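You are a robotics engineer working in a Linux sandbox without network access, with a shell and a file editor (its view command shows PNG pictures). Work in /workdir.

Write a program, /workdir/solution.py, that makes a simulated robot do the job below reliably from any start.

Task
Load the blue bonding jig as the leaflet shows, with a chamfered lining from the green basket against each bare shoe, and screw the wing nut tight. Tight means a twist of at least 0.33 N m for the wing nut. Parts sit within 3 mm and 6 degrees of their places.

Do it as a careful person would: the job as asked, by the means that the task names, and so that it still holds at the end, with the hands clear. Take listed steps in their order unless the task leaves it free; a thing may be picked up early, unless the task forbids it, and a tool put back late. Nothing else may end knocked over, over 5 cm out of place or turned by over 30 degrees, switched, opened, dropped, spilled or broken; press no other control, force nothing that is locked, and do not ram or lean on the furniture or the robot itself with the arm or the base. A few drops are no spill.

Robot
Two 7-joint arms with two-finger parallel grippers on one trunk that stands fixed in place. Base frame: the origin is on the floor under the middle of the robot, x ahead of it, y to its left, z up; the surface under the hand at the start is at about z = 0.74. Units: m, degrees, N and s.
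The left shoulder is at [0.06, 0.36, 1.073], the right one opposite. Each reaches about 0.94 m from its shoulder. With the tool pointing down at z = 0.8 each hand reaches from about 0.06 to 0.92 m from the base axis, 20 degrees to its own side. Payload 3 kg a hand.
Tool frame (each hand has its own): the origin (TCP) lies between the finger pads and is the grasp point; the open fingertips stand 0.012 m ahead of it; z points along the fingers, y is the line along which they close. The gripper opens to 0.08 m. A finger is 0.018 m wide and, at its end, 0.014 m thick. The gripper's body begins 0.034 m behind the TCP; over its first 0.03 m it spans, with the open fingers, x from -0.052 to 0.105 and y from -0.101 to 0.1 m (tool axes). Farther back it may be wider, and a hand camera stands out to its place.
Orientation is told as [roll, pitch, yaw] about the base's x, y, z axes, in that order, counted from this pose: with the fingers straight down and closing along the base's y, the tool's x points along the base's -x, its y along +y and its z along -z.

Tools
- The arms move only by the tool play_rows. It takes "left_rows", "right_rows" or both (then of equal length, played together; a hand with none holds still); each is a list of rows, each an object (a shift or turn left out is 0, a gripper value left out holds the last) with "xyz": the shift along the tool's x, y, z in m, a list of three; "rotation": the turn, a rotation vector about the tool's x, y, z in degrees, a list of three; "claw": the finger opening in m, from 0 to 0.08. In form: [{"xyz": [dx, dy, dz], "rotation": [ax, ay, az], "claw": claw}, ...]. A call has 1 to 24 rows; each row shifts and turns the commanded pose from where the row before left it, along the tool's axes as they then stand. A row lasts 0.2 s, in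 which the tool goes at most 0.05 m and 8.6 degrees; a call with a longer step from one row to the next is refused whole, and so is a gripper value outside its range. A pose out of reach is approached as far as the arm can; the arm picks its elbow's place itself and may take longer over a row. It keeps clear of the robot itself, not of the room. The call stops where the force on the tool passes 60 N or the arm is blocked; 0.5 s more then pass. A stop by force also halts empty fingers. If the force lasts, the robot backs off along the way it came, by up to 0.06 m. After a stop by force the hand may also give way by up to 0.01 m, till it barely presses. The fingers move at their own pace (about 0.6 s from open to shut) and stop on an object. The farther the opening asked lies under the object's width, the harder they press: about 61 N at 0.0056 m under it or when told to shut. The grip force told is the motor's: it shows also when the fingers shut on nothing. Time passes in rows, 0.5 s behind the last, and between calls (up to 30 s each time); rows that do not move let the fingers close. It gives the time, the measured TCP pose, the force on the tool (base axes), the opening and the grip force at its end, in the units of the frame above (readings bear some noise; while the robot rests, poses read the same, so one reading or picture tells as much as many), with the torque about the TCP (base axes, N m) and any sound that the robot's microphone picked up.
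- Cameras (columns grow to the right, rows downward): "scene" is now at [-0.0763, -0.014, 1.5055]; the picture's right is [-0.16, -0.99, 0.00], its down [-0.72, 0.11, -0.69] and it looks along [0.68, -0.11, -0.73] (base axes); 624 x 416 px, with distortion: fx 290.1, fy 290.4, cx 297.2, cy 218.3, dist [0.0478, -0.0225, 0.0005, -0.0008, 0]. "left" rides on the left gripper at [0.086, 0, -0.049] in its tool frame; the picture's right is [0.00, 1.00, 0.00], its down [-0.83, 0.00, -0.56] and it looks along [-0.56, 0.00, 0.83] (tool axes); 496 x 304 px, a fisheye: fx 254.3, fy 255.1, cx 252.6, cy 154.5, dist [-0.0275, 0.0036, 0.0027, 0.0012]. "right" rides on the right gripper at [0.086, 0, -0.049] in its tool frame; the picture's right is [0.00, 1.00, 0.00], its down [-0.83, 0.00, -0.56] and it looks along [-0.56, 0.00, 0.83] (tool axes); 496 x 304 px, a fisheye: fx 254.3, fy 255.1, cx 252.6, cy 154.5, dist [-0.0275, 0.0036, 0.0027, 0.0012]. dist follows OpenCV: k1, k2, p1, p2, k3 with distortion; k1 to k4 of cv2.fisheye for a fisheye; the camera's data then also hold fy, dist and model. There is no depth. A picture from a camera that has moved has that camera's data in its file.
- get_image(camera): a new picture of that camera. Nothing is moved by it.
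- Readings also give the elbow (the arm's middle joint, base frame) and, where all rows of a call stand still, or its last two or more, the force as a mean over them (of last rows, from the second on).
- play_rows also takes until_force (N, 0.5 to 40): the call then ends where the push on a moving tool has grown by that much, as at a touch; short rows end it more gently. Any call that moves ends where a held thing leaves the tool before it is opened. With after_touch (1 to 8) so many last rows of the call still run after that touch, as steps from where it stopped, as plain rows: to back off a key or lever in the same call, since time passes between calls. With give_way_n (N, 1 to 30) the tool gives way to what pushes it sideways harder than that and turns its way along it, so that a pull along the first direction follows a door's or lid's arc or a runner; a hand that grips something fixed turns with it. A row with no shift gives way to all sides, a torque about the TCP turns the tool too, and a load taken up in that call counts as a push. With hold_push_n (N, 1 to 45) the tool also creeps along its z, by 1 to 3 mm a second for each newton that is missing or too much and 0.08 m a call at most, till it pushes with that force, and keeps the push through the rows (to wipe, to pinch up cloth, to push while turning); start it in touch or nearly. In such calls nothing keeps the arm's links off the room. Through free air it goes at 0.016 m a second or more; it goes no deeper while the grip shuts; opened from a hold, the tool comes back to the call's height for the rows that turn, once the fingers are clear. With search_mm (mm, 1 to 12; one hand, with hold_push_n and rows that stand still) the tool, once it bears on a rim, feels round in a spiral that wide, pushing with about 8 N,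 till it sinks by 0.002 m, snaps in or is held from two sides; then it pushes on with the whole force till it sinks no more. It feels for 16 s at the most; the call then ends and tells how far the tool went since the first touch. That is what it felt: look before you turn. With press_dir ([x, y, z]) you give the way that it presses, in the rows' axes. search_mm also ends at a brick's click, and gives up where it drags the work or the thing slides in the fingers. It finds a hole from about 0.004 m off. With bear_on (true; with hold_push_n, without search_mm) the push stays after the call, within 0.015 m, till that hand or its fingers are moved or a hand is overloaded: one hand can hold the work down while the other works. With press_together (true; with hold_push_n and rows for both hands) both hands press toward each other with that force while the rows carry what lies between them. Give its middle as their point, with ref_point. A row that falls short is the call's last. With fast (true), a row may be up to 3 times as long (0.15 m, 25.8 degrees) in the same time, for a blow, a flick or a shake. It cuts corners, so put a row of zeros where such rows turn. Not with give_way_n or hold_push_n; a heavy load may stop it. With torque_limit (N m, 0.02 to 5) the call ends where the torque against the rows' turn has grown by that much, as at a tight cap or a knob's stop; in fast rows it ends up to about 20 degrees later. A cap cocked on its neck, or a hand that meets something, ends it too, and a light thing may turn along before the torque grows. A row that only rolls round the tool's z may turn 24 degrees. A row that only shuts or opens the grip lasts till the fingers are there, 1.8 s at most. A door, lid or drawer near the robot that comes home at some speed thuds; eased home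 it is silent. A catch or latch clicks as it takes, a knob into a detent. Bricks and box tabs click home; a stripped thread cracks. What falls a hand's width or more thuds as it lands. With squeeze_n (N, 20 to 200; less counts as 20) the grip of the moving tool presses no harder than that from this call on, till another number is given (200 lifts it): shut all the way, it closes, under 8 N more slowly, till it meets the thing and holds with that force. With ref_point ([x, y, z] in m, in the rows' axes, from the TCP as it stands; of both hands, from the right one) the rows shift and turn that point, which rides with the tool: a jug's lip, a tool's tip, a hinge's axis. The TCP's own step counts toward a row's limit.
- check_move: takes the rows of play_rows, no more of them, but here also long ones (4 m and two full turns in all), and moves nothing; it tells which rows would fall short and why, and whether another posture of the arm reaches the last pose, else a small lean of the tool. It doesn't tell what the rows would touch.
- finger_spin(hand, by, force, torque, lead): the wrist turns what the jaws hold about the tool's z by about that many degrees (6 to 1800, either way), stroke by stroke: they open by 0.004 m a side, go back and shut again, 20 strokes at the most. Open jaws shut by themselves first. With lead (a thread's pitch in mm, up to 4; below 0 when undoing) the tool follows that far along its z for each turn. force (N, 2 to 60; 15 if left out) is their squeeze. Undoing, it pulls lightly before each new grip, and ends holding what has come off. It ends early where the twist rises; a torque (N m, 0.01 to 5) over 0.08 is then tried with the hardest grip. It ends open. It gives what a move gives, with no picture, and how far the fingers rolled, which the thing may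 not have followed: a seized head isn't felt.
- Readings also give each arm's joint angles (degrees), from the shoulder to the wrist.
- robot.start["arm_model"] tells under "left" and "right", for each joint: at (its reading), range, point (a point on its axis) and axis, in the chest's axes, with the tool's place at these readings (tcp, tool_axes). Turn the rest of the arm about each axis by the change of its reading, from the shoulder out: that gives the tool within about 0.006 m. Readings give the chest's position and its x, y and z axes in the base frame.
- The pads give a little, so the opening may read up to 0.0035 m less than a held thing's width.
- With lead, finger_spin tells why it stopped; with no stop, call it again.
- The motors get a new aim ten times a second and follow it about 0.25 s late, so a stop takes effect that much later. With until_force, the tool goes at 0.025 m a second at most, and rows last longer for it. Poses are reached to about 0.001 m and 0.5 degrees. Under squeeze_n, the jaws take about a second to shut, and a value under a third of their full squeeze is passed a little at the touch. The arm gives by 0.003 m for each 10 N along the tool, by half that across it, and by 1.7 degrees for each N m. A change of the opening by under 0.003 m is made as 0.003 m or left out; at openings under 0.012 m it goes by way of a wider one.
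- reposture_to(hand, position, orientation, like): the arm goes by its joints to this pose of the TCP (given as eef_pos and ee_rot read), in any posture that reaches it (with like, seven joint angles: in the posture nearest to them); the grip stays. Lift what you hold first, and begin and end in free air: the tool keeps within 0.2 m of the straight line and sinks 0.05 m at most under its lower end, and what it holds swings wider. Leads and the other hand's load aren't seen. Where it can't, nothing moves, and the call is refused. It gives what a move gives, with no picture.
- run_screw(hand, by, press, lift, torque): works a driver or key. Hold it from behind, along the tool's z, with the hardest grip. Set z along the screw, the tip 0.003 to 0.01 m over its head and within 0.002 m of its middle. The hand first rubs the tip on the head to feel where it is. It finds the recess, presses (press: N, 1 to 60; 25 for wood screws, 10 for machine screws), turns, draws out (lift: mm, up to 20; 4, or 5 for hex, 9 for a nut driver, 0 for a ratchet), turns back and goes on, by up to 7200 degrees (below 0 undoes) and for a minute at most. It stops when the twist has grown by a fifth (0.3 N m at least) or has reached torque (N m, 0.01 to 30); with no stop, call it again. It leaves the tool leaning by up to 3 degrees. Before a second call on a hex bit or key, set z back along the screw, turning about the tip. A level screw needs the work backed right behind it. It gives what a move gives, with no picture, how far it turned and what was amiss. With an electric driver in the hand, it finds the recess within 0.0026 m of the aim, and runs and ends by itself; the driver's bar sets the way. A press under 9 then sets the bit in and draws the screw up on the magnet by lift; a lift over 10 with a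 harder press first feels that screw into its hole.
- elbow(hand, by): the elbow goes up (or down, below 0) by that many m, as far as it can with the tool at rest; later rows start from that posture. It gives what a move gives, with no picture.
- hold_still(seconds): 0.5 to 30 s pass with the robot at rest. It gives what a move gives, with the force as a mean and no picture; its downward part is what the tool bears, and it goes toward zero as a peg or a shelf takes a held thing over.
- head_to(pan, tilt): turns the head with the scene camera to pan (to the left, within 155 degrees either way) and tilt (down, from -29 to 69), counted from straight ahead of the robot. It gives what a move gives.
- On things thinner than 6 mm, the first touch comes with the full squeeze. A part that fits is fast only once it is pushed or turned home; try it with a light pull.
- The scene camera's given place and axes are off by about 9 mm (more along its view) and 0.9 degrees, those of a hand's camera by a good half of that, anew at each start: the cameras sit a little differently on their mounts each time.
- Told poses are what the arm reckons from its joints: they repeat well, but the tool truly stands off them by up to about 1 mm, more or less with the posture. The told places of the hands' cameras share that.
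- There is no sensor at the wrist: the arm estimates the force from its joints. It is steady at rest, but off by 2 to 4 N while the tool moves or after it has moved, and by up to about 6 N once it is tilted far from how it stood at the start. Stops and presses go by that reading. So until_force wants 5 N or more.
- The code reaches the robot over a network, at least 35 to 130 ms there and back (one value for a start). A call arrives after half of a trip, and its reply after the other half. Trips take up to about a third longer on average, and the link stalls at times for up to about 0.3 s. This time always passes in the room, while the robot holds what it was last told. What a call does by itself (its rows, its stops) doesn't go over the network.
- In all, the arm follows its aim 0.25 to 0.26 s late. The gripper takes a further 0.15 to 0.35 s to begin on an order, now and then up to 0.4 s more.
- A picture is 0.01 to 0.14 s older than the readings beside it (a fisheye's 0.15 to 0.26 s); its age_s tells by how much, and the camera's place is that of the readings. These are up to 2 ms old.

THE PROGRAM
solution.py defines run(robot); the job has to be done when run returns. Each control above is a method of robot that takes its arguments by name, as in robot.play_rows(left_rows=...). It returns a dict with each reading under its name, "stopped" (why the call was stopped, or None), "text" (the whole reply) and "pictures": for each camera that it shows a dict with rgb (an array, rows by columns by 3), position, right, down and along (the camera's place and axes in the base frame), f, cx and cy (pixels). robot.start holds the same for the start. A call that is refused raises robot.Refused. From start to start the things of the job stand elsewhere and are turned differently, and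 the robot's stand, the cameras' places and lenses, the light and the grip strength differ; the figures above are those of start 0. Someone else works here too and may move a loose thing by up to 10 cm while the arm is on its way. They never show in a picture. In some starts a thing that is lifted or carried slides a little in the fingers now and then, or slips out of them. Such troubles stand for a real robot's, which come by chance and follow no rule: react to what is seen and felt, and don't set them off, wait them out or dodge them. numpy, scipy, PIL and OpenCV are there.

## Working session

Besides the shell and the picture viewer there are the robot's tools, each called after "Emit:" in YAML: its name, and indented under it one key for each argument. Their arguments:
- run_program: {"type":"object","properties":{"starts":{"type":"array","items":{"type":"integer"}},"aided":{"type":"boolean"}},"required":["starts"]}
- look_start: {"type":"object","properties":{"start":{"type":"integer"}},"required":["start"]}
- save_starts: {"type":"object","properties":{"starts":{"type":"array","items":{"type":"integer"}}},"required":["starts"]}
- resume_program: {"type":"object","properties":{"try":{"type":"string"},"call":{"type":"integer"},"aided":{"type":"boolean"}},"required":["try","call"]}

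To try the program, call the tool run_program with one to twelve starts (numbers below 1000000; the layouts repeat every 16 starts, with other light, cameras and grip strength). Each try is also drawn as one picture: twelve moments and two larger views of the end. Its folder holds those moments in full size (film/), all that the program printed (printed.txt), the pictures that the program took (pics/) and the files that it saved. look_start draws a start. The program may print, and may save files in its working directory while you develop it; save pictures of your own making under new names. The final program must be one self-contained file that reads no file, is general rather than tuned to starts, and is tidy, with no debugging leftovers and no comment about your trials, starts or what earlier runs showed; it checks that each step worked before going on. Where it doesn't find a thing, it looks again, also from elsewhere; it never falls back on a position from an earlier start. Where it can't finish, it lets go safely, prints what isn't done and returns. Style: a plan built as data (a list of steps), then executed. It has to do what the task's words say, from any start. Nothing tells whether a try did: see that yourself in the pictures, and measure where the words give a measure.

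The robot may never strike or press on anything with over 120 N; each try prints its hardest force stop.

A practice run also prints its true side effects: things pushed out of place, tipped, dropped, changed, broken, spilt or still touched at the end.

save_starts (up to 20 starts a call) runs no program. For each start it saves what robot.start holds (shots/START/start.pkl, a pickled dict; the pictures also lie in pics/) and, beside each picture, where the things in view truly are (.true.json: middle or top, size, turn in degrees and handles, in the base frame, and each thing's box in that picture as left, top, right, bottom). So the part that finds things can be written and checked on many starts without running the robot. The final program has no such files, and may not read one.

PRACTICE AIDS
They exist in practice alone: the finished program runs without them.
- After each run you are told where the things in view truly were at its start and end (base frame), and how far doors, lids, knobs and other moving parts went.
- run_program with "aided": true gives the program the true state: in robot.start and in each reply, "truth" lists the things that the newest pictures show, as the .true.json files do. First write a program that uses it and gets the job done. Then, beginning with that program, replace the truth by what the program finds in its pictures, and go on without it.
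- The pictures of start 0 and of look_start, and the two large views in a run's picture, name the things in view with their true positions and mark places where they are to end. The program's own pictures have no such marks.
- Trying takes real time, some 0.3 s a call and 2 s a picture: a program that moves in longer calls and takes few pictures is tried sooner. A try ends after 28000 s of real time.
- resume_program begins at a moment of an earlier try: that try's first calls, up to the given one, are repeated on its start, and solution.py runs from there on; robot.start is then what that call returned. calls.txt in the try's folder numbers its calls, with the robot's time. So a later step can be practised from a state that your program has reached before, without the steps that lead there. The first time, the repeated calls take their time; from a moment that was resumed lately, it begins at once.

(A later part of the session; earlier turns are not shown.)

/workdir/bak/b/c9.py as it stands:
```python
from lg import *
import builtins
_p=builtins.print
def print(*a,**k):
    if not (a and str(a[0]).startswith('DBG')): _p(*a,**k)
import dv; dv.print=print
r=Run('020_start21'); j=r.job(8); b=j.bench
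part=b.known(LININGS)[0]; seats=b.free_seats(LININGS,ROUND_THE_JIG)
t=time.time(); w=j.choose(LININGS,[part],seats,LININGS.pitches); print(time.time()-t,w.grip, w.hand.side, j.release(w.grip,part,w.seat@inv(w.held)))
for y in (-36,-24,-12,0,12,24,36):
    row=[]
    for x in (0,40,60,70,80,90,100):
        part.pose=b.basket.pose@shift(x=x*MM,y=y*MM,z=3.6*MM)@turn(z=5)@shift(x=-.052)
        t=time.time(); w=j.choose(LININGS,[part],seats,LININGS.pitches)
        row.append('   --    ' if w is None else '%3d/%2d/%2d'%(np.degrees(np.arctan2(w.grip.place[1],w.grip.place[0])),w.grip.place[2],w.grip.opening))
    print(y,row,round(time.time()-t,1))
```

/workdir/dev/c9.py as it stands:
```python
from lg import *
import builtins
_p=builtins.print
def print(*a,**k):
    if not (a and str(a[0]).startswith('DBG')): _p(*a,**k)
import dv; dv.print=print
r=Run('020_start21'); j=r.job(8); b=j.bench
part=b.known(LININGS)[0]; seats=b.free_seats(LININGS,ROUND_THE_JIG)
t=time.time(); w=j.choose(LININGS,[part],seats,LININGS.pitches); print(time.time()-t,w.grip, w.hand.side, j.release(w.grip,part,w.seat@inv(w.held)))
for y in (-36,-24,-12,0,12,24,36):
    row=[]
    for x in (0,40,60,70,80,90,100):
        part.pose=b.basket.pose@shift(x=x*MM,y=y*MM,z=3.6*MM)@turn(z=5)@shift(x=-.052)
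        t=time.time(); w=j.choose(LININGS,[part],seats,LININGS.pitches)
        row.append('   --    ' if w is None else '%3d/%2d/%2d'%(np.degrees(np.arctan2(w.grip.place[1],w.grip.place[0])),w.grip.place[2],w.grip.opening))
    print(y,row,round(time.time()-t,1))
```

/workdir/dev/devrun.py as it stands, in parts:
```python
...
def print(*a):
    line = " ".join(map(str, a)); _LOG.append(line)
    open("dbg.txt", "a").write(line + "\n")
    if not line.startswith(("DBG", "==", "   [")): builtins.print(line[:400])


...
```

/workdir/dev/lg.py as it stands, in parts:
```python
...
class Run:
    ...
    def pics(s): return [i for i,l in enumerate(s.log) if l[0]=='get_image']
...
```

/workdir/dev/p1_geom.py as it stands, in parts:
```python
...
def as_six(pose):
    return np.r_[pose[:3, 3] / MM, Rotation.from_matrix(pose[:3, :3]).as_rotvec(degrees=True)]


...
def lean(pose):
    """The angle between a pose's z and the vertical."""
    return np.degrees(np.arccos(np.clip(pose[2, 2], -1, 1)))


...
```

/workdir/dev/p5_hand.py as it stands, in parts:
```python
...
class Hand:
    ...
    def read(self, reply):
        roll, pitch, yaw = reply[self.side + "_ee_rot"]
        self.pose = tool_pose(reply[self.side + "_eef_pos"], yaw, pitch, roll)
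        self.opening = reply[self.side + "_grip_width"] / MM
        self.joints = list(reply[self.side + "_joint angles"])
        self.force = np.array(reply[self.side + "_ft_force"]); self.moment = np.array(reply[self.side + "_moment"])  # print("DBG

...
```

```bash
cd /workdir; sed -n 250,292p dev/p8_job.py; cat dev/p6_kinds.py
```

```text
        twist, weight = (WOUND_BACK, 0.05) if part.kind is NUTS else (twist, 0.003)
        ends = [(hand.strain(seat @ grip.pose), seat) for place in seats for seat in part.kind.spun(place)]
        ends = [(cost + weight * abs(hand.twist(seat @ grip.pose) - twist), seat)
                for cost, seat in ends if np.isfinite(cost)]
        return cheapest(ends, lambda seat: self.release(grip, part, seat @ grip.pose)[0])

    def chooser(self, grips, parts):
        """A function that gives the easiest way to bring one of the parts to one of some seats, or None."""
        @cache
        def best_grasp(hand, grip):
            costs, motions = grip.slack
            grasps = [(hand.strain(grasp) + cost, (part, grasp))
                      for part in parts for pose in part.kind.spun(part.pose) @ grip.pose if pose[2, 2] < 0
                      for cost, grasp in zip(costs, pose @ motions)]
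            return cheapest(grasps, lambda item: self.grasp_cost(hand, grip, *item))

        def choose(seats):
            ways = {}

            def effort(option):
                hand, grip = option
                if all((seat @ grip.pose)[2, 2] >= 0 for seat in seats):
                    return np.inf
                taking, taken = best_grasp(hand, grip)
                if taken is None:
                    return np.inf
                putting, seat = self.best_seat(hand, grip, taken[0], seats, hand.twist(taken[1]))
                ways[option] = Way(hand, grip, *taken, inv(grip.pose), seat)
                return taking + putting

            options = [(1.5 * (hand is not self.active) + 1.5 * (not hand.calibrated) + grip.cost, (hand, grip))
                       for hand in self.hands for grip in grips]
            option = cheapest(options, effort)[1]
            print("DBG choose", option[0].side, as_six(option[1].pose @ shift(z=0.012))[:3], option[1].opening, "lean", *(round(lean(p)) for p in (ways[option].part.pose, ways[option].seat, ways[option].grasp @ DOWN, ways[option].seat @ option[1].pose @ DOWN))) if option and parts[0].quality else 0
            return ways.get(option)

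        return choose

    def plan(self, kind, seats):
        """A way to a seat on the jig or, where there is none, to a better place on the table; and which it is."""
        parts = self.find(kind)
        choose = self.chooser(kind.grips, [part for part in parts if lean(part.pose) < 10])
        if way := (kind is LININGS and choose(seats[:1])) or choose(seats):


# ---------------------------------------------------------------- the parts and the plan

def slacks(leans=(0,), twists=(0,), offsets=(0,)):
    """Ways for a hand to stand off its grip, which the part takes up as the fingers shut: their costs and motions."""
    both_ways = lambda values: sorted({sign * value for value in values for sign in (1, -1)})
    errors = np.array([(0, y, 0, a, 0, c) for a, c, y in itertools.product(*map(both_ways, (leans, twists, offsets)))])
    return 0.12 * np.abs(errors).sum(1), np.array([about(FINGERTIP * MM * UP, nudge(error)) for error in errors])


EXACT = slacks()


@dataclass(eq=False)
class Grip:
    """A hold on a part (mm)."""
    pose: np.ndarray                # the tool's pose in the part's frame
    width: float                    # the opening with the part between the pads
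    opening: float                  # the opening before the grip
    cost: float
    slack: tuple

    @property
    def loose(self):
        return min(max(self.width + 7, 14), OPEN)

    def holds(self, opening):
        return max(self.width - 4, 0.8) < opening < self.width + 3


def from_above(place, yaws, width, opening, cost=0.0, pitches=(0, 8, -8, 16, -16, 24, 32), slack=EXACT):
    """Grips on an upright part, with the fingertips' lowest corner near a place."""
    tips = lambda pitch: (place + 6 * abs(np.sin(np.radians(pitch))) * UP) * MM
    return [Grip(tool_pose(tips(pitch), yaw, pitch) @ shift(z=-FINGERTIP * MM), width, opening,
                 cost + 0.1 * abs(pitch), slack) for yaw in yaws for pitch in pitches]


def all_round(place, rotation, depth, width, opening, cost, slack=EXACT, asides=(0,)):
    """Grips from all sides of a line (the y axis after a rotation), with the fingertips reaching past it by depth."""
    frame = nudge([*place, *rotation])
    return [Grip(frame @ turn(z=yaw) @ turn(y=pitch) @ shift(aside * MM, 0, (depth - FINGERTIP) * MM),
                 width, opening, cost + abs(aside) / 4, slack)
            for yaw in (0, 180) for aside in asides for pitch in np.arange(0, 360, 7.5)]


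@dataclass(eq=False)
class Kind:
    """A sort of part: how it looks, how it is gripped and how it is let go (mm, degrees)."""
    name: str
    shape: Shape
    period: int                     # it looks the same after this turn; 0 if it is round
    hues: tuple                     # the ranges of its yellowness and redness
    tint: tuple                     # weights of the tints in which it stands out from the ground
    grips: tuple = ()               # holds with which it can be put on the jig
    other_grips: tuple = ()         # holds with which it can only be moved to a better place
    entry: float = 0.0              # the height over its seat at which it can first touch the jig
    fall: float = 0.0               # the greatest height over its seat at which it may be let go
    floors: tuple = (0,)            # the heights over the table at which it is looked for
    lookalikes: tuple = ()          # changes of its pose after which it looks nearly the same
    perches: tuple = ()             # the turns with which it can be caught over its seat
    rests: tuple = ()               # the tilts at which it can lie after a fall, other than upright
    tilts: tuple = ()               # the tilts at which it is set down to right it, the better ones first

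    def __post_init__(self):
        self.spins = np.array([turn(z=angle) for angle in range(0, 360, self.period or 15)])

    def spun(self, pose):
        """The poses at which it looks just as at this one."""
        return pose @ self.spins

    def headings(self, tilt, step):
        """A tilt, turned in steps about the vertical as far as that makes it look different."""
        return [turn(z=yaw) @ tilt for yaw in range(0, (self.period or 1) if abs(tilt[2, 2]) > 0.99 else 360, step)]

    def lying(self, turned):
        """Its pose after a turn, with its middle over the origin and its lowest point on the ground."""
        return shift(*-carry(turned, self.shape.middle)[:2], -carry(turned, self.shape.points)[:, 2].min()) @ turned


@dataclass(eq=False)
class Part:
    kind: Kind
    pose: np.ndarray
    quality: float = 0.0
    tumbled: bool = False           # its height and tilt are not known from the floor that it stands on

    @property
    def middle(self):
        return carry(self.pose, self.kind.shape.middle)

    @property
    def body(self):
        return self.kind.shape, self.pose

    @property
    def cloud(self):
        return carry(self.pose, self.kind.shape.cloud)

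    @property
    def freedom(self):
        """How far a fit may be expected to shift and turn it (base axes)."""
        spin = 4 if self.kind.period else 0.01
        return np.array([3, 3, 3, 4, 4, 4] if self.tumbled else [3, 3, 0.4, 0.01, 0.01, spin])

    def overlap(self, other):
        """The share of this part that, seen from above, lies on the other."""
        return np.mean(cKDTree(other.cloud[:, :2]).query(self.cloud[:, :2])[0] < 2 * MM)


GREY, ORANGE, BRASS = ((-0.2, 0.25), (-0.14, 0.17)), ((0.18, 1.05), (0.04, 0.46)), ((0.33, 1.9), (-0.03, 0.42))
LEANS, BASKET_FLOOR = (0, 5, 10, 14, 18, 23), 3.0
BY_THE_HUB, = from_above((0, 0, 3), [0], 20.3, 36, pitches=[0])
BY_THE_WINGS, = from_above((0, 0, 8), [90], 48.6, 62, 1, pitches=[0])


def shoes():
    low, high = (from_above((30.3, 0, z), (0, 180), 76, OPEN, cost) for z, cost in ((10.5, 0), (14.5, 1.5)))
    by_the_ends = [grip for depth in (6, 3, 0)
                   for grip in all_round((30.3, 0, 9.75), (0, 0, 0), depth, 76, OPEN, 4 - depth / 3)]
    by_the_faces = all_round((37.3, 0, 9.75), (90, 0, 0), 3, 19.5, 36, 2, slacks((0, 12)))
    across = [grip for angle in (0, 25, -25) for depth in (1, -4)
              for grip in all_round((*polar(37, angle), 9.75), (0, 0, angle + 90), depth, 23.4, 38, 3 - depth / 2,
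                                    slacks((0, 12)))[::2]]
    return Kind("shoe", SHOE, 360, GREY, (0.2, 0, 0), low + high, by_the_ends + by_the_faces + across,
                entry=16.1, fall=9.5, lookalikes=[shift(z=SHOE_HEIGHT * MM) @ turn(x=180)],
                rests=[turn(y=90), turn(y=-90)],
                tilts=[turn(y=a) for a in (30, -30, 37.5, -37.5, 90, -90, 105, -105, 180)])


def by_the_wall(places, leans):
    """Grips on a lining's wall at these angles along it; those with its longer end before the camera cost less."""
    return [grip for angle in places for yaw in (90, -90)
            for z, opening, cost in ((11, 22, 0), (11.5, 12.5, 1.5), (14.5, 10, 4))
            for grip in from_above((*polar(51.7, angle), z), [angle + yaw], 4.5, opening,
                                   cost + abs(angle) * (0.06 if angle * yaw > 0 else 0.14),
                                   (0, 6, 12, 18, -6, -12, 24), slacks(leans))]


def linings():
    ends, edgewise = (12, -12, 22, -22), (90, 0, 0)
    loosely_by_the_wall = from_above((51.7, 0, 11), (90, -90), 4.5, 70, 8, (6, 15, 24),
                                     slacks((0, 10, 18), (0, 20, 35), (0, 12, 22)))
    by_the_edges = all_round((51, 0, 9.6), edgewise, 4, 19.2, 32, 3, slacks(LEANS[:3]))
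    loosely_by_the_edges = all_round((51, 0, 9.6), edgewise, 4, 19.2, OPEN, 8,
                                     slacks((0, 10, 16, 22), (0, 20, 35, 48), (0, 10, 18, 26)))
    near_an_end = [grip for angle in (20, -20)
                   for grip in all_round((*polar(51, angle), 9.6), edgewise, 2, 19.2, 32, 4, slacks(LEANS[:4]))]
    by_the_ends = [grip for depth in (6, 3)
                   for grip in all_round((43, 0, 9.6), (0, 0, 0), depth, 58.8, 68, 5 - depth / 3, slacks(LEANS[:3]))]
    return Kind("lining", LINING, 360, ORANGE, (0, 0.6, 1.4), by_the_wall([0], LEANS) + by_the_wall(ends, LEANS[:2]),
                by_the_wall(ends, LEANS[2:]) + loosely_by_the_wall + by_the_edges + loosely_by_the_edges + near_an_end
                + by_the_ends, entry=19.5, fall=11.5, floors=(BASKET_FLOOR,),
                lookalikes=[turn(z=along_arc) for along_arc in range(-18, 19) if abs(along_arc) > 1],
                perches=[turn(z=side * along_arc) @ turn(x=side * slope) for side in (1, -1)
                         for along_arc, slope in ((3, 4.5), (5, 7.5), (9, 7.5))],
                rests=[turn(y=90), turn(y=-90)],
                tilts=[turn(y=a) for a in (-15, 15, -22.5, 90)]
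                + [turn(y=90) @ turn(z=a) for a in (75, -75, 90, -90, 97.5, -97.5, 180)])


def cones():
    leaning = from_above((0, 0, 18.5), [0], 29.5, 44, 1, slack=slacks([10]))
    by_the_flange = all_round((0, 0, 14.5), (0, 0, 0), 4, 57.4, 70, 2)
    return Kind("spreader cone", CONE, 0, GREY, (0, 0, 0), from_above((0, 0, 18.5), [0], 29.5, 44),
                leaning + by_the_flange, entry=44.2, fall=20, rests=[turn(y=180)],
                tilts=[turn(y=a) for a in (30, 60, 82.5, 90, 95, 180)])


def washers():
    on_its_rest, on_the_table = from_above((0, 0, -4), [0], 29, 44), from_above((0, 0, 2.1), [0], 29, 44, 4)
    by_the_tips = [grip for z in (2.1, 2.8, 3.5, 4.2)
                   for grip in from_above((0, 0, z), [0], 29, 36, 3 * z, slack=slacks(LEANS[:3]))]
    return Kind("washer", WASHER, 0, GREY, (-0.2, -0.3, 0), on_its_rest + on_the_table, by_the_tips,
                entry=18.2, fall=9, floors=(12, 0))


def nuts():
    by_the_hub, by_a_wing = from_above((0, 0, 3), [0], 20.3, 36), from_above((19, 0, 15), (0, 180), 3.8, 18, 4)
    by_the_wings = [grip for y in (0, 4, -4) for grip in from_above((0, y, 8), [90], 48.6, 58, 1 + abs(y) / 2)]
    by_the_wing_tips = all_round((0, 0, 14), (0, 0, 90), 3.5, 48.6, 60, 4, slacks(LEANS[:2]), (0, 5, -5))
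    by_the_faces = all_round((0, 0, 5.15), (90, 0, 0), -2, 10.3, 20, 6)
    return Kind("wing nut", NUT, 180, BRASS, (0, 1.2, 0), [BY_THE_HUB, BY_THE_WINGS],
                by_the_hub + by_a_wing + by_the_wings + by_the_wing_tips + by_the_faces, entry=14.2, fall=8,
                rests=[turn(y=a) @ turn(z=b) for a, b in ((125, 90), (90, 70), (90, 110))],
                tilts=[turn(y=a) @ turn(z=90) for a in (15, 30, 38, 42, 46, 125, 110)])


SHOES, LININGS, CONES, WASHERS, NUTS = shoes(), linings(), cones(), washers(), nuts()
RINGS = Kind("clamp ring", RING, 0, GREY, (-0.4, 0, 0), from_above((0, 57.6, 4.5), (0, 180), 6.3, 24),
             entry=19.5, fall=18.5)
BASKETS = Kind("basket", BASKET, 180, ((-9, 9), (-9, 9)), (0, 0, 0))

CONE_SEAT, WASHER_SEAT, NUT_SEAT, THREAD_LENGTH, PITCH = 7.0, 33.3, 37.0, 10.0, 1.5
JAMMED, TIGHT = 0.5, 1.25           # N m as the arm reads it, which may be some 0.5 N m off
ROUND_THE_JIG = [turn(z=station) for station in STATIONS]
ON_THE_WASHER = [shift(z=NUT_SEAT * MM) @ turn(z=angle) for angle in range(0, 180, 15)]

PLAN = [
    ("find the jig", "get_bearings"),
    ("find the parts", "take_stock"),
    ("put the first shoe on its pins", "load", SHOES, ROUND_THE_JIG),
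    ("put the second shoe on its pins", "load", SHOES, ROUND_THE_JIG),
    ("put the third shoe on its pins", "load", SHOES, ROUND_THE_JIG),
    ("lay the clamp ring round the shoes", "load", RINGS, [shift()]),
    ("stand the first lining between a shoe and the ring", "load", LININGS, ROUND_THE_JIG),
    ("stand the second lining between a shoe and the ring", "load", LININGS, ROUND_THE_JIG),
    ("stand the third lining between a shoe and the ring", "load", LININGS, ROUND_THE_JIG),
    ("put the spreader cone on the stud", "load", CONES, [shift(z=CONE_SEAT * MM)]),
    ("put the washer on the cone", "load", WASHERS, [shift(z=WASHER_SEAT * MM)]),
    ("start the wing nut on its thread", "start_thread", NUTS, ON_THE_WASHER),
    ("screw the wing nut tight", "tighten"),
]
```

```bash
cd /workdir; cat dev/p5_hand.py dev/p2_models.py; cat dev/cs.py dev/lg.py; cat dev/t3.py dev/devrun.py; cat build.sh tr.sh
```

```text
# ---------------------------------------------------------------- the hands

DOWN = turn(y=180)
FINGERTIP, OPEN = 12.0, 80.0
FINGER_BOXES = np.array([[(-9, 0, -4), (9, 14, 12)], [(-10, 6, -13), (10, 21, -4)],
                         [(-10.5, 11, -36), (10.5, 26, -13)]])
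BODY_BOXES = MM * np.array([[(-19, -102, -116), (19, 102, -34)], [(-31, -80, -105), (31, 80, -70)],
                            [(-53, -18, -82), (-28, 18, -44)], [(72, -14, -84), (110, 14, -49)],
                            [(25, -6, -98), (80, 6, -68)], [(-50, -50, -280), (50, 90, -105)]])
STRIDE, LOADED_STRIDE, NEAR_STRIDE, CREEP, SWING = 40.0, 25.0, 10.0, 1.7, 8.0
TOUCH, FIRM_TOUCH = 8.0, 12.0
UPPER_ARM, FOREARM, FOREARM_CRANK, WRIST_OFFSET, HAND_LENGTH = 0.327, 0.393, 12.0, 0.088, 0.207


class Trouble(Exception):
    """An attempt that has to be given up and made anew."""


class Hopeless(Trouble):
    """A trouble that no new attempt will mend."""


def tool_pose(point, yaw, pitch=0.0, roll=0.0):
    return shift(*point) @ turn(z=yaw) @ turn(y=pitch) @ turn(x=roll) @ DOWN


def raised(pose, by):
    return shift(z=by * MM) @ pose


def at_least(pose, height):
    return shift(z=max(height - pose[2, 3], 0)) @ pose


def yaw_and_tilt(pose):
    """A tool's orientation as a heading and a tilt (rotation vector) from pointing down at that heading."""
    level = pose @ DOWN
    yaw = np.degrees(np.arctan2(level[1, 0] - level[0, 1], level[0, 0] + level[1, 1]))
    return yaw, as_six(turn(z=-yaw) @ level)[3:]


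def hand_boxes(opening, narrowest=None):
    """Boxes (tool frame) round the hand, with the room that its fingers sweep between two openings."""
    finger = FINGER_BOXES + np.array([[0, opening if narrowest is None else narrowest, 0], [0, opening, 0]]) / 2
    return np.concatenate([finger * MM, np.sort(finger * [MM, -MM, MM], 1), BODY_BOXES])


def lowest(pose, boxes):
    """The height of the boxes' lowest corner."""
    return pose[2, 3] + (boxes * pose[2, :3]).min(1).sum(1).min()


def gap(pose, boxes, points):
    """The least distance (mm, 40 at most) from the points to the boxes."""
    points = carry(inv(pose), points)
    points = points[np.all((points > boxes.min((0, 1)) - 0.04) & (points < boxes.max((0, 1)) + 0.04), 1)]
    beyond = np.maximum(np.maximum(boxes[:, :1] - points, points - boxes[:, 1:]), 0)
    return np.sqrt(np.einsum("bpk,bpk->bp", beyond, beyond).min(initial=0.04 ** 2)) / MM


def crowding(pose, boxes, clouds):
    """How close the boxes come to the clouds (points, margin); infinite inside a margin."""
    cost = 0.0
    for points, margin in clouds:
        spare = gap(pose, boxes, points) / margin - 1
        if spare < 0:
            return np.inf
        cost += 2 * np.exp(-1.5 * spare)
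    return cost


def cheapest(options, extra):
    """Of the options (cost, item) the one that costs least together with extra(item); (inf, None) if none does."""
    best = np.inf, None
    for cost, item in sorted(options, key=lambda option: option[0]):
        if cost >= best[0]:
            break
        cost += extra(item)
        if cost < best[0]:
            best = cost, item
    return best


class Hand:
    """One arm: its readings, the pose it was last told to take (aim), its camera and its moves."""

    def __init__(self, robot, side):
        self.robot, self.side, self.sign = robot, side, 1 if side == "left" else -1
        start = robot.start
        self.shoulder = np.add(start["chest position"], start["arm_model"][side]["point"][1])
        self.ranges = np.array(start["arm_model"][side]["range"])
        self.read(start)
        self.aim = self.pose
        self.camera = inv(self.pose) @ View(start["pictures"][side]).told
        self.mount, self.calibrated = np.eye(4), False
        self.park = tool_pose((0.30, 0.66 * self.sign, 1.08), 50 * self.sign)
        self.home, self.home_joints = tool_pose((0.5, 0.33 * self.sign, 1.1), 0), self.joints

    def read(self, reply):
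        roll, pitch, yaw = reply[self.side + "_ee_rot"]
        self.pose = tool_pose(reply[self.side + "_eef_pos"], yaw, pitch, roll)
        self.opening = reply[self.side + "_grip_width"] / MM
        self.joints = list(reply[self.side + "_joint angles"])
        self.force = np.array(reply[self.side + "_ft_force"]); self.moment = np.array(reply[self.side + "_moment"])  # print("DBG

    def posture(self, pose):
        """The distance from the shoulder to the wrist, and the angle by which the hand bends down from the forearm."""
        axis = pose[:3, 2]
        flange = pose[:3, 3] - HAND_LENGTH * axis - self.shoulder
        stretch = np.hypot(flange @ axis, np.linalg.norm(flange - (flange @ axis) * axis) - WRIST_OFFSET)
        away = np.linalg.norm(flange[:2])
        outward = np.arctan2(axis[:2] @ flange[:2] / away, -axis[2])
        to_wrist = np.arctan2(away - WRIST_OFFSET * np.cos(outward), WRIST_OFFSET * np.sin(outward) - flange[2])
        at_wrist = np.arccos(min((FOREARM ** 2 - UPPER_ARM ** 2 + stretch ** 2) / (2 * FOREARM * stretch), 1))
        return stretch, np.degrees(to_wrist - at_wrist - outward) - FOREARM_CRANK

    def bearing(self, point):
        return np.degrees(np.arctan2(point[1] - self.shoulder[1], point[0] - self.shoulder[0]))

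    def twist(self, pose):
        """The tool's heading against the arm's, counted from the middle of the wrist's range."""
        return wrap(yaw_and_tilt(pose)[0] - self.bearing(pose[:3, 3] - HAND_LENGTH * pose[:3, 2]) + 55 * self.sign)

    def strain(self, pose, slack=0.0):
        """How awkward a pose is for this arm; infinite out of its reach or far from pointing down."""
        if pose[2, 2] > -0.55 + 0.01 * slack:
            return np.inf
        stretch, bend = self.posture(pose)
        twist, across = abs(self.twist(pose)), -self.sign * self.bearing(pose[:3, 3])
        if max(225 - stretch / MM, stretch / MM - 708, twist - 170, 2 * (across - 60), -24 - bend) > slack:
            return np.inf
        return (50 * max(stretch - 0.66, 0.28 - stretch, 0) + 0.15 * max(twist - 145, 0) + 0.004 * twist
                + 0.1 * max(across - 45, 0) + 0.12 * max(10 - bend, 0))

    def wound_up(self):
        """Whether the arm has left its usual posture or has a joint at its end."""
        shoulder = self.joints[0] + self.sign * self.bearing(self.pose[:3, 3])
        return (max(abs(shoulder) - 20, abs(self.joints[2]), abs(self.joints[4]) - 15) > 80
                or np.abs(self.ranges.T - self.joints).min() < 1.5)

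    def reposture(self):
        self.read(self.robot.reposture_to(hand=self.side, position=self.home[:3, 3].tolist(), orientation=[0, 0, 0],
                                          like=self.home_joints))
        self.aim = self.pose

    def path(self, start, goal, stride):
        """The poses, one a row, from start to goal; the heading goes round the way that the wrist allows."""
        (yaw, tilt), (end_yaw, end_tilt) = yaw_and_tilt(start), yaw_and_tilt(goal)
        swing, way = wrap(end_yaw - yaw), goal[:3, 3] - start[:3, 3]
        if abs(swing) > 10 or np.linalg.norm(way[:2]) > 0.05:
            free = self.twist(goal) - self.twist(start) + self.bearing(goal[:3, 3]) - self.bearing(start[:3, 3])
            swing += 360 * round((free - swing) / 360)
        turning = abs(swing) + np.linalg.norm(end_tilt - tilt)
        count = int(max(np.linalg.norm(way) / (stride * MM), turning / SWING)) + 1
        return [shift(*(start[:3, 3] + part * way)) @ turn(z=yaw + part * swing)
                @ turn(*(tilt + part * (end_tilt - tilt))) @ DOWN for part in np.arange(1, count + 1) / count]

    def play(self, poses, opening=None, **options):
        """Play the poses as rows; returns why they were stopped, or None."""
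        for first in range(0, len(poses), 24):
            rows = []
            for pose in poses[first:first + 24]:
                step, self.aim = as_six(inv(self.aim) @ pose), pose
                rows.append({"xyz": (step[:3] * MM).tolist(), "rotation": step[3:].tolist()})
                if opening is not None:
                    rows[-1]["claw"] = float(np.clip(opening, 0, OPEN) * MM)
            reply = self.robot.play_rows(**{self.side + "_rows": rows}, **options)
            self.read(reply)
            if reply["stopped"]:
                self.aim = self.pose
                return reply["stopped"]
        off = as_six(inv(self.aim) @ self.pose)
        if np.linalg.norm(off[:3]) > 8 or np.linalg.norm(off[3:]) > 4:
            self.aim = self.pose
            return "the arm fell short"
        return None

    def move(self, *goals, stride=STRIDE, opening=None):
        """Go through free air by straight lines, coming to rest at each goal; the aim is kept from drifting off."""
        poses = [self.aim]
        for goal in goals:
            if np.abs(as_six(inv(poses[-1]) @ goal)).max() > 0.05:
                poses += self.path(poses[-1], goal, stride) + [goal]
        stopped = self.play(poses[1:] or poses, opening)
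        if stopped:
            raise Trouble(f"the {self.side} arm was held up: {stopped}")
        if len(poses) > 5:
            self.aim = self.aim @ nudge(0.6 * as_six(inv(self.aim) @ self.pose))

    def trim(self, goal, within=0.35):
        """Go to a goal close by, and take up what the arm's dead band leaves."""
        for gain in (1.0, 0.8, 0.8):
            off = as_six(inv(self.pose) @ goal)
            if np.hypot(*off[:2]) < within and abs(off[2]) < 2 * within and np.abs(off[3:]).max() < 1.2 * within:
                return
            self.move(self.aim @ nudge(gain * off), stride=NEAR_STRIDE)

    def lower(self, by, until=TOUCH):
        """Creep straight down; returns how much of the way (mm) is left where something was touched."""
        start, end = self.aim, self.pose[2, 3] - by * MM
        stopped = self.play(self.path(start, raised(start, -by), CREEP), until_force=until)
        if stopped and "row's line" in stopped:
            self.aim = raised(start, (self.pose[2, 3] - start[2, 3]) / MM)
        return (self.pose[2, 3] - end) / MM if stopped else 0.0

    def roll(self, by, step=23.0, lead=0.0, **options):
        """Turn clockwise about the fingers' axis, advancing by lead (mm) for each full turn."""
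        angles = np.linspace(0, by, int(abs(by) / step) + 2)[1:]
        return self.play([self.aim @ shift(z=lead * MM * a / 360) @ turn(z=a) for a in angles], **options)

    def grip(self, opening):
        self.play([self.aim], opening)

    def look(self):
        view = View(self.robot.get_image(camera=self.side)["pictures"][self.side], self.mount)
        view.tool = view.told @ inv(self.camera)
        view.fingers = [(FINGER, view.tool @ turn(z=side) @ shift(y=self.opening * MM / 2)) for side in (0, 180)]
        return view

    def looking_at(self, target, distance, yaw, pitch):
        """The tool's pose with the target straight before its camera."""
        pose = tool_pose((0, 0, 0), yaw, pitch)
        return shift(*(target - carry(pose @ self.camera @ self.mount, (0, 0, distance)))) @ pose


# ---------------------------------------------------------------- the things of the job

PLATE, PLATE_THICK, STUD_HEIGHT, SHOE_HEIGHT = 74.0, 13.0, 51.2, 19.5
STATIONS = (60.0, 180.0, 300.0)
PIN_CIRCLE, BUSH_ANGLE, HOLE_ANGLE = 38.25, -40.0, 30.0

JIG = Shape(
    [block((-PLATE, PLATE), (-PLATE, PLATE), (-PLATE_THICK, 0)), peg(4.9, STUD_HEIGHT, 1.2, 3.9)]
    + [peg(3.77, 16.1, 3.0, 2.5, polar(PIN_CIRCLE, a + BUSH_ANGLE)) for a in STATIONS]
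    + [peg(3.7, 12.3, 2.5, 2.5, polar(PIN_CIRCLE, a + HOLE_ANGLE)) for a in STATIONS]
    + [Prism(sector(49.7, 54.1, 22.8), 0, 4.8, place=turn(z=a - 60)) for a in STATIONS]
    + [Prism(sector(49.8, 53.1, 21.3), 4.8, 8.0, place=turn(z=a - 60)) for a in STATIONS]
    + [Lathe([(0, 0), (5.2, 0), (5.2, 3.2), (0, 3.2)], shift(x, y)) for x in (-65, 65) for y in (-65, 65)])
BUSH, HOLE = polar(PIN_CIRCLE, BUSH_ANGLE), polar(PIN_CIRCLE, HOLE_ANGLE)
SHOE = Shape([Prism(sector(26.0, 48.6, 51.5), 0, SHOE_HEIGHT, [[arc(4.25, centre=BUSH)], [arc(4.42, centre=HOLE)]])],
             [at_height(arc(6.06, centre=BUSH), SHOE_HEIGHT)])
RING = Shape([Lathe([(54.7, 0), (60.4, 0), (60.4, 13.5), (55.1, 13.5)])])
LINING = Shape([Prism([arc(54.2, -29.3, 29.3), line(polar(54.2, 29.3), polar(51.8, 34.6)),
                       line(polar(51.8, 34.6), polar(50, 34.6)), arc(50, 34.6, -34.6),
                       line(polar(50, -34.6), polar(51.8, -34.6)), line(polar(51.8, -34.6), polar(54.2, -29.3))],
                      0, 19.2)])
CONE = Shape([Lathe([(5.4, 0), (19.8, 0), (25.0, 13.0), (28.7, 13.0), (28.7, 16.0), (14.9, 17.0), (14.9, 25.9),
                     (5.4, 25.9)])])
WASHER = Shape([Lathe([(5.4, 0), (14.9, 0), (14.9, 3.5), (5.4, 3.5)])])
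WING = polygon([(9, 1.4), (17, 4.1), (24.3, 13), (24.3, 19), (21.5, 22.2), (16.6, 22.2), (9, 11)])
NUT = Shape([Lathe([(5.2, 0), (10.3, 0), (10.3, 10.3), (5.2, 10.3)])]
            + [Prism(WING, -1.9, 1.9, place=turn(z=a) @ turn(x=90)) for a in (0, 180)])
REST = Shape([block((-21.6, 21.6), (-21.8, 21.8), (0, 3.2)), block((-21.6, 21.6), (-7.2, 7.2), (3.2, 11.5))])
BASKET = Shape([Prism(rounded(145.7, 98.9, 35), 71, 75, [rounded(140, 93.2, 29)])])

FINGER = Shape([Prism(polygon([(-0.4, 10.4), (-0.4, -4.8), (7.65, -4.8), (18.3, -21.6), (12.1, -21.6), (12.1, -36),
                               (25.9, -36), (25.9, -20.85), (13.8, -3.0), (13.8, 10.4)]), -8.45, 8.45,
                      place=turn(z=90) @ turn(x=90))],
               [along((x, 8.9, -4.8), (x, 8.9, 10.4)) for x in (-8.45, 8.45)])
exec(open('/workdir/dev/c9.py').read().split("r=Run(")[0])
K={k.name:k for k in (SHOES,RINGS,LININGS,CONES,WASHERS,NUTS,BASKETS)}
def mkview(rec):
    p=dict(rec['pic']); p['rgb']=cv2.imdecode(p['rgb'],-1); v=View(p,rec['mount']); v.tool=rec['tool']; v.i=rec['i']
    v.fingers=[(FINGER,v.tool@turn(z=s)@shift(y=rec['opening']*MM/2)) for s in (0,180)]; return v
def mkbench(s):
    class J: bench=Bench(); hands=[]
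    load_state(J,s); return J.bench
def cases(what,pat='*'):
    for f in sorted(glob.glob(f'/workdir/dev/cases/{pat}.pkl')):
        for c in pickle.load(open(f,'rb'))[what]: yield f.split('/')[-1][:-4],c
def overlay(v,bodies,others=(),scale=4,pad=25):
    im=cv2.resize(gain(v.rgb.astype(np.uint8)[:,:,::-1],1.2),None,fx=scale,fy=scale,interpolation=cv2.INTER_CUBIC); P=[]
    for (shape,pose),c in zip(bodies,((0,255,0),(255,0,255),(255,255,0))):
        m=Match(v,v.pose,shape,pose,[*others,*v.fingers],2.0); px=v.project(carry(pose,m.points)); P.append(px)
        for q in px: cv2.circle(im,tuple(((q+0.5)*scale).astype(int)),1,c,-1)
    P=np.vstack(P); c=(P.min(0)+P.max(0))/2; h=max(np.ptp(P,axis=0))/2+pad
    im=cv2.getRectSubPix(im,(int(2*h*scale),)*2,tuple(c*scale))
    return cv2.resize(im,(520,520))[::-1,::-1]
from dv import *
exec(open('/workdir/dev/devrun.py').read()); del print
class Fake:
    Refused=KeyError
    def __init__(s,start): s.start=start
class Run:
    def __init__(s,name):
        s.name=name
        d=pickle.load(open(glob.glob(f'/workdir/runs/{name}/log.pkl')[0],'rb')); s.log,s.states=d['log'],d['states']
        s.start=unstrip(s.log[0][2])
    def job(s,step=None):
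        j=Job(Fake(s.start)); load_state(j,s.states[max(s.states) if step is None else step][1]); return j
    def pics(s): return [i for i,l in enumerate(s.log) if l[0]=='get_image']
    def view(s,i,step=None):
        j=s.job(step); side=s.log[i][1]['camera']; r=unstrip(s.log[i][2])
        if side=='scene': return View(r['pictures'][side])
        h=[h for h in j.hands if h.side==side][0]
        k=i
        while side+'_grip_width' not in s.log[k][2]: k-=1
        h.read(s.log[k][2])
        class R:
            def get_image(self,camera): return r
        h.robot=R(); return h.look()
    def show(s,ids,out='/workdir/v/a.png',cols=2,scale=1.6,crop=None,g=1.2):
        ims=[]
        for i in ids:
            p=list(unstrip(s.log[i][2])['pictures'].values())[0]['rgb'][:,:,::-1]
            if s.log[i][1].get('camera')!='scene': p=p[::-1,::-1]
            else: p=cv2.resize(p,(496,304))
            if crop: p=p[crop[1]:crop[3],crop[0]:crop[2]]
            p=cv2.resize(gain(p,g),None,fx=scale,fy=scale,interpolation=cv2.INTER_CUBIC); cv2.putText(p,str(i),(4,18),0,0.6,(0,255,255),2); ims.append(p)
        mont(ims,out,cols,1,False)


RESUME = None
def run(robot):
    import pickle, time, traceback
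    np.set_printoptions(precision=2, suppress=True, linewidth=170, legacy="1.25")
    rec, states, first = Recorder(robot), {}, 0
    try:
        if RESUME:
            old = pickle.load(open(f"/workdir/runs/{RESUME[0]}/log.pkl", "rb")); first = RESUME[1]
            rec.n = old["states"][first][0]; rec.log = old["log"][:rec.n + 1]; rec.start = unstrip(rec.log[0][2]); states = {k: v for k, v in old["states"].items() if k < first}
        job = Job(rec)
        if RESUME: load_state(job, old["states"][first][1])
        if first == 99: first = max(states)
        result = "ALL DONE"
        for i, (words, *step) in list(enumerate(PLAN))[first:]:
            states[i] = rec.n, dump_state(job)
            print("== step", i, words, "call", rec.n, "cpu", round(time.process_time()))
            if not job.carry_out(*step):
                result = "NOT DONE " + words; break
        states[99] = rec.n, dump_state(job)
        job.withdraw()
    except Exception:
        print(traceback.format_exc()); result = "CRASH " + traceback.format_exc()[-300:]
    finally:
        pickle.dump(dict(log=rec.log, states=states), open("log.pkl", "wb"))
    print(result)


import builtins
_LOG = []
def print(*a):
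    line = " ".join(map(str, a)); _LOG.append(line)
    open("dbg.txt", "a").write(line + "\n")
    if not line.startswith(("DBG", "==", "   [")): builtins.print(line[:400])


class Recorder:
    def __init__(self, robot):
        self.robot, self.start, self.Refused, self.log, self.n = robot, robot.start, robot.Refused, [], 0
        self.log.append(("start", {}, self.strip(robot.start)))

    @staticmethod
    def strip(r):
        r = dict(r)
        r["pictures"] = {k: {a: (cv2.imencode(".png", b)[1] if a == "rgb" else b) for a, b in p.items()} for k, p in r.get("pictures", {}).items()}
        return r

    def __getattr__(self, name):
        def call(**kw):
            r = getattr(self.robot, name)(**kw)
            self.n += 1
            self.log.append((name, kw, self.strip(r)))
            if r.get("stopped"): print("   [%d] stopped:" % self.n, r["stopped"])
            if name == "get_image": print("   [%d] picture" % self.n)
            odd = [l for l in r.get("text", "").splitlines() if not l.startswith(("left_", "right_", "chest", "head", "time", "taken", "left joints", "right joints", "stopped"))]
            if odd: print("   [%d]" % self.n, odd)
            return r
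        return call


def dump_state(job):
    b = job.bench
    P = lambda p: p and (p.kind.name, p.pose, p.quality, p.tumbled)
    return dict(jig=b.jig, table=b.table, basket=P(b.basket), rest=b.rest, boards=b.boards, loose=[P(p) for p in b.loose], placed=[P(p) for p in b.placed],
                ground=list(b.ground), astray=P(b.astray), active=job.active and job.active.side, hands=[(h.mount, h.calibrated, h.aim, h.pose, h.opening) for h in job.hands])


def load_state(job, s):
    b = job.bench
    K = {k.name: k for k in (SHOES, RINGS, LININGS, CONES, WASHERS, NUTS, BASKETS)}
    P = lambda p: p and Part(K[p[0]], *p[1:])
    b.jig, b.table, b.basket, b.rest, b.boards, b.ground = s["jig"], s["table"], P(s["basket"]), s["rest"], s["boards"], list(s.get("ground", s.get("vacated")))
    b.astray = P(s.get("astray"))
    b.loose, b.placed = [P(p) for p in s["loose"]], [P(p) for p in s["placed"]]
    for h, x in zip(job.hands, s["hands"]):
        h.mount, h.calibrated, h.aim, h.pose, h.opening = x
        if h.side == s["active"]: job.active = h


def unstrip(r):
    r = dict(r)
    r["pictures"] = {k: {a: (cv2.imdecode(b, -1) if a == "rgb" else b) for a, b in p.items()} for k, p in r.get("pictures", {}).items()}
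    return r
#!/bin/bash
cd /workdir; cat dev/p[0-9]*_*.py dev/devrun.py dev/$1.py > solution.py
if [ -n "$2" ]; then sed -i "s/^RESUME = None/RESUME = ('$2', $3)/" solution.py; python -c "
import pickle; print('resume call', pickle.load(open('runs/$2/log.pkl','rb'))['states'][$3][0])"; fi
python -c "import solution"
python dev/lint.py
#!/bin/bash
# compact trace
grep -v "^   \[.*\] \[" runs/$1/dbg.txt | grep "shove\|choose\|Trouble\|width\|fallen\|== step\|DONE\|stopped\|DROP" | cut -c1-${2:-110}
```

```bash
cd /workdir; sed -n 292,325p dev/p8_job.py; ./tr.sh 046_start72 | tail -30; echo; ./tr.sh 046_start75 | tail -22
```

```text
        if way := (kind is LININGS and choose(seats[:1])) or choose(seats):
            return way, True
        for part in sorted(parts, key=lambda part: lean(part.pose)):
            choose = self.chooser([*kind.grips, *kind.other_grips], [part])
            for places in self.bench.free_places(part):
                while way := choose(places):
                    if lean(way.seat) > 1 or self.chooser(kind.grips, [Part(kind, way.seat)])(seats):
                        return way, False
                    places = [place for place in places if misfit(kind, place, way.seat)[1] > 1]
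        self.shove(parts[0], self.bench.ways_out(parts[0]))
        raise Trouble(f"no hand can bring the {kind.name} to its seat")

    # ------------------------------------------------------------ taking and putting

    def shove(self, part, pushes):
        """Give a part the easiest of the pushes, with the shut fingers; returns whether a hand could."""
        bench, boxes, options = self.bench, hand_boxes(0), []
        for (cost, behind, push), yaw, pitch, roll in itertools.product(
                pushes, range(0, 360, 30), (0, 15), (0, 10, -10, 20, -20, 23, -23)):
            start = tool_pose(behind, yaw, pitch, roll) @ shift(z=-FINGERTIP * MM)
            start = shift(z=behind[2] - lowest(start, boxes)) @ start
            cost += 0.1 * (pitch + abs(roll))
            options += [(cost + hand.strain(start) + 3 * (hand is not self.active), (hand, start, push))
                        for hand in self.hands]
        bench.lose(part)
        clouds = bench.clouds()

        def effort(option):
            hand, start, push = option
            poses = [raised(shift(*share * push) @ start, by) for share in (0, 0.5, 1) for by in (0, 25)]
            blocked = any(np.isinf(hand.strain(pose, 8) + bench.table_cost(pose, boxes))
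                          or np.isinf(crowding(pose, boxes, clouds)) for pose in poses)
            return np.inf if blocked else crowding(start, boxes, [*clouds, (part.cloud, 1.0)])

DBG choose right [0.   0.   2.94] 44 lean 0 0 8 8
DBG width 27.7
   [184] stopped: stopped in row 3 (right hand): the held thing left the tool; the commanded pose is now the m
Trouble: the right arm was held up: stopped in row 3 (right hand): the held thing left the tool; the commanded
DBG fallen 1.57 [518. -62. 758.] 2; 0.99 [595.  -6. 778.] 16; 0.80 [592.  -8. 780.] 0;
DBG choose right [0.  0.  2.1] 44 lean 2 0 2 0
DBG choose right [0.   0.   2.94] 36 lean 1 0 13 8
DBG width 21.0
Trouble: the grip missed the washer.
DBG fallen 1.43 [524. -59. 758.] 27; 1.15 [609. -71. 776.] 16; 1.07 [525. -57. 758.] 0;
DBG fallen 1.54 [523. -58. 757.] 31; 1.43 [524. -59. 758.] 27; 1.31 [524. -57. 755.] 18!;
Trouble: no hand can bring the washer to its seat.
DBG fallen 1.62 [523. -58. 755.] 32; 1.23 [524. -57. 758.] 1; 1.02 [597.  -6. 774.] 14;
DBG shove right [-25.98 -15.     0.  ] [550.08 -44.54 774.22   0.   179.32  15.69] (-1.22776503775748e-15, arr
Trouble: no hand can bring the washer to its seat.
DBG fallen 1.61 [523. -58. 755.] 29; 1.18 [524. -57. 756.] 1; 0.78 [592.  -8. 780.] 2;
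Trouble: no hand can bring the washer to its seat.
DBG fallen 1.61 [523. -58. 755.] 30; 1.10 [523. -58. 756.] 0; 0.95 [595.  -5. 776.] 14;
Trouble: no hand can bring the washer to its seat.
DBG fallen 1.42 [524. -57. 756.] 20; 1.23 [524. -57. 758.] 1; 0.96 [595.  -5. 776.] 15;
DBG fallen 1.60 [523. -58. 755.] 30; 1.58 [523. -57. 755.] 30; 1.43 [523. -59. 755.] 23;
Trouble: no hand can bring the washer to its seat.
DBG fallen 1.61 [523. -58. 755.] 29; 1.12 [523. -58. 756.] 1; 1.10 [597.  -6. 774.] 14;
Trouble: no hand can bring the washer to its seat.
DBG fallen 1.35 [523. -57. 754.] 19; 1.21 [524. -57. 757.] 0; 0.94 [595.  -6. 777.] 14;
DBG fallen 1.56 [523. -58. 756.] 29; 1.56 [523. -58. 756.] 29; 1.42 [522. -58. 755.] 22;
Trouble: no hand can bring the washer to its seat.
DBG fallen 1.58 [523. -58. 756.] 30; 1.22 [523. -57. 759.] 0; 0.99 [595.  -6. 778.] 15;
Trouble: no hand can bring the washer to its seat.
NOT DONE put the washer on the cone

== step 4 put the third shoe on its pins call 75 cpu 29
Trouble: no hand can bring the shoe to its seat.
DBG fallen 1.52 [539. 132. 742.] 179; 1.24 [543. 135. 742.] 2; 1.17 [543. 134. 742.] 2;
Trouble: no hand can bring the shoe to its seat.
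DBG fallen 1.50 [539. 132. 742.] 178; 1.19 [543. 135. 742.] 1; 1.16 [536. 130. 742.] 179;
Trouble: no hand can bring the shoe to its seat.
DBG fallen 1.52 [539. 132. 742.] 179; 1.35 [470.  98. 758.] 84; 1.22 [536. 130. 742.] 179;
Trouble: no hand can bring the shoe to its seat.
DBG fallen 1.50 [539. 132. 742.] 178; 1.15 [544. 136. 742.] 2; 1.15 [536. 130. 742.] 178;
Trouble: no hand can bring the shoe to its seat.
DBG fallen 1.49 [539. 131. 743.] 178; 1.28 [461.  90. 760.] 82; 1.18 [536. 129. 744.] 178;
Trouble: no hand can bring the shoe to its seat.
DBG fallen 1.47 [539. 131. 743.] 178; 1.46 [539. 131. 743.] 178; 1.16 [535. 129. 743.] 178;
Trouble: no hand can bring the shoe to its seat.
DBG fallen 1.23 [544. 136. 741.] 1; 1.22 [544. 136. 741.] 1; 1.19 [478. 105. 757.] 83;
DBG fallen 1.53 [539. 132. 741.] 179; 1.34 [456.  88. 757.] 85; 1.23 [544. 136. 741.] 1;
Trouble: no hand can bring the shoe to its seat.
DBG fallen 1.51 [539. 132. 742.] 179; 1.41 [539. 131. 742.] 179; 1.19 [543. 134. 742.] 1;
Trouble: no hand can bring the shoe to its seat.
DBG fallen 1.53 [540. 132. 741.] 179; 1.52 [540. 132. 741.] 179; 1.17 [537. 130. 741.] 179;
Trouble: no hand can bring the shoe to its seat.
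NOT DONE put the third shoe on its pins
```

```bash
cd /workdir/dev; cat c51.py; python - <<'E'
exec(open('cs.py').read())
for n in ('046_start72','046_start75'):
    r=Run(n); print(n, r.pics()[-14:], r.states[99][0])
    b=r.job(99).bench
    print('jig',as_six(b.jig),'basket',as_six(b.basket.pose),'rest',None if b.rest is None else as_six(b.rest))
    for p in b.loose: print(p.kind.name, as_six(p.pose), lean(p.pose), p.quality, p.tumbled)
E
```

```text
exec(open('cs.py').read())
r=Run(sys.argv[1]); r.show([int(a) for a in sys.argv[2:]], cols=2 if len(sys.argv)<7 else 3, scale=1.6 if len(sys.argv)<7 else 1.1)
046_start72 [242, 244, 249, 251, 253, 258, 260, 262, 267, 269, 271, 276, 278, 280] 280
jig [622.13 -33.87 756.84   0.     0.    43.53] basket [473.71 139.45 743.41   0.    -0.    46.91] rest [515.37 -65.24 743.35  -0.     0.   131.56]
wing nut [730.07  40.04 743.45   0.    -0.   120.28] 9.2743557084027e-06 1.8091539193946042 False
046_start75 [118, 120, 125, 127, 129, 134, 136, 138, 143, 145, 147, 152, 154, 156] 156
jig [581.89  17.92 745.03   0.     0.    38.53] basket [423.86 166.51 731.26   0.     0.    36.4 ] rest [444.38 -34.77 731.62   0.     0.   160.27]
clamp ring [ 773.73 -109.86  731.69    0.     -0.      0.  ] 0.00025579178129333315 1.8596480903942127 False
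spreader cone [655.04 118.92 731.58  -0.     0.    -0.  ] 2.9624838304987327e-05 1.4326329922480658 False
wing nut [663.3  -63.82 731.63  -0.     0.    30.28] 5.193302344775284e-06 1.7367074439200845 False
washer [444.51 -34.2  743.63   0.     0.    -0.  ] 1.7075472925031877e-06 1.984853582901663 False
```

```bash
cd /workdir/dev; python c51.py 046_start75 152 154 156 147; cp /workdir/v/a.png /workdir/v/b.png; python c51.py 046_start72 276 278 280 271
```

```text
(no output)
```

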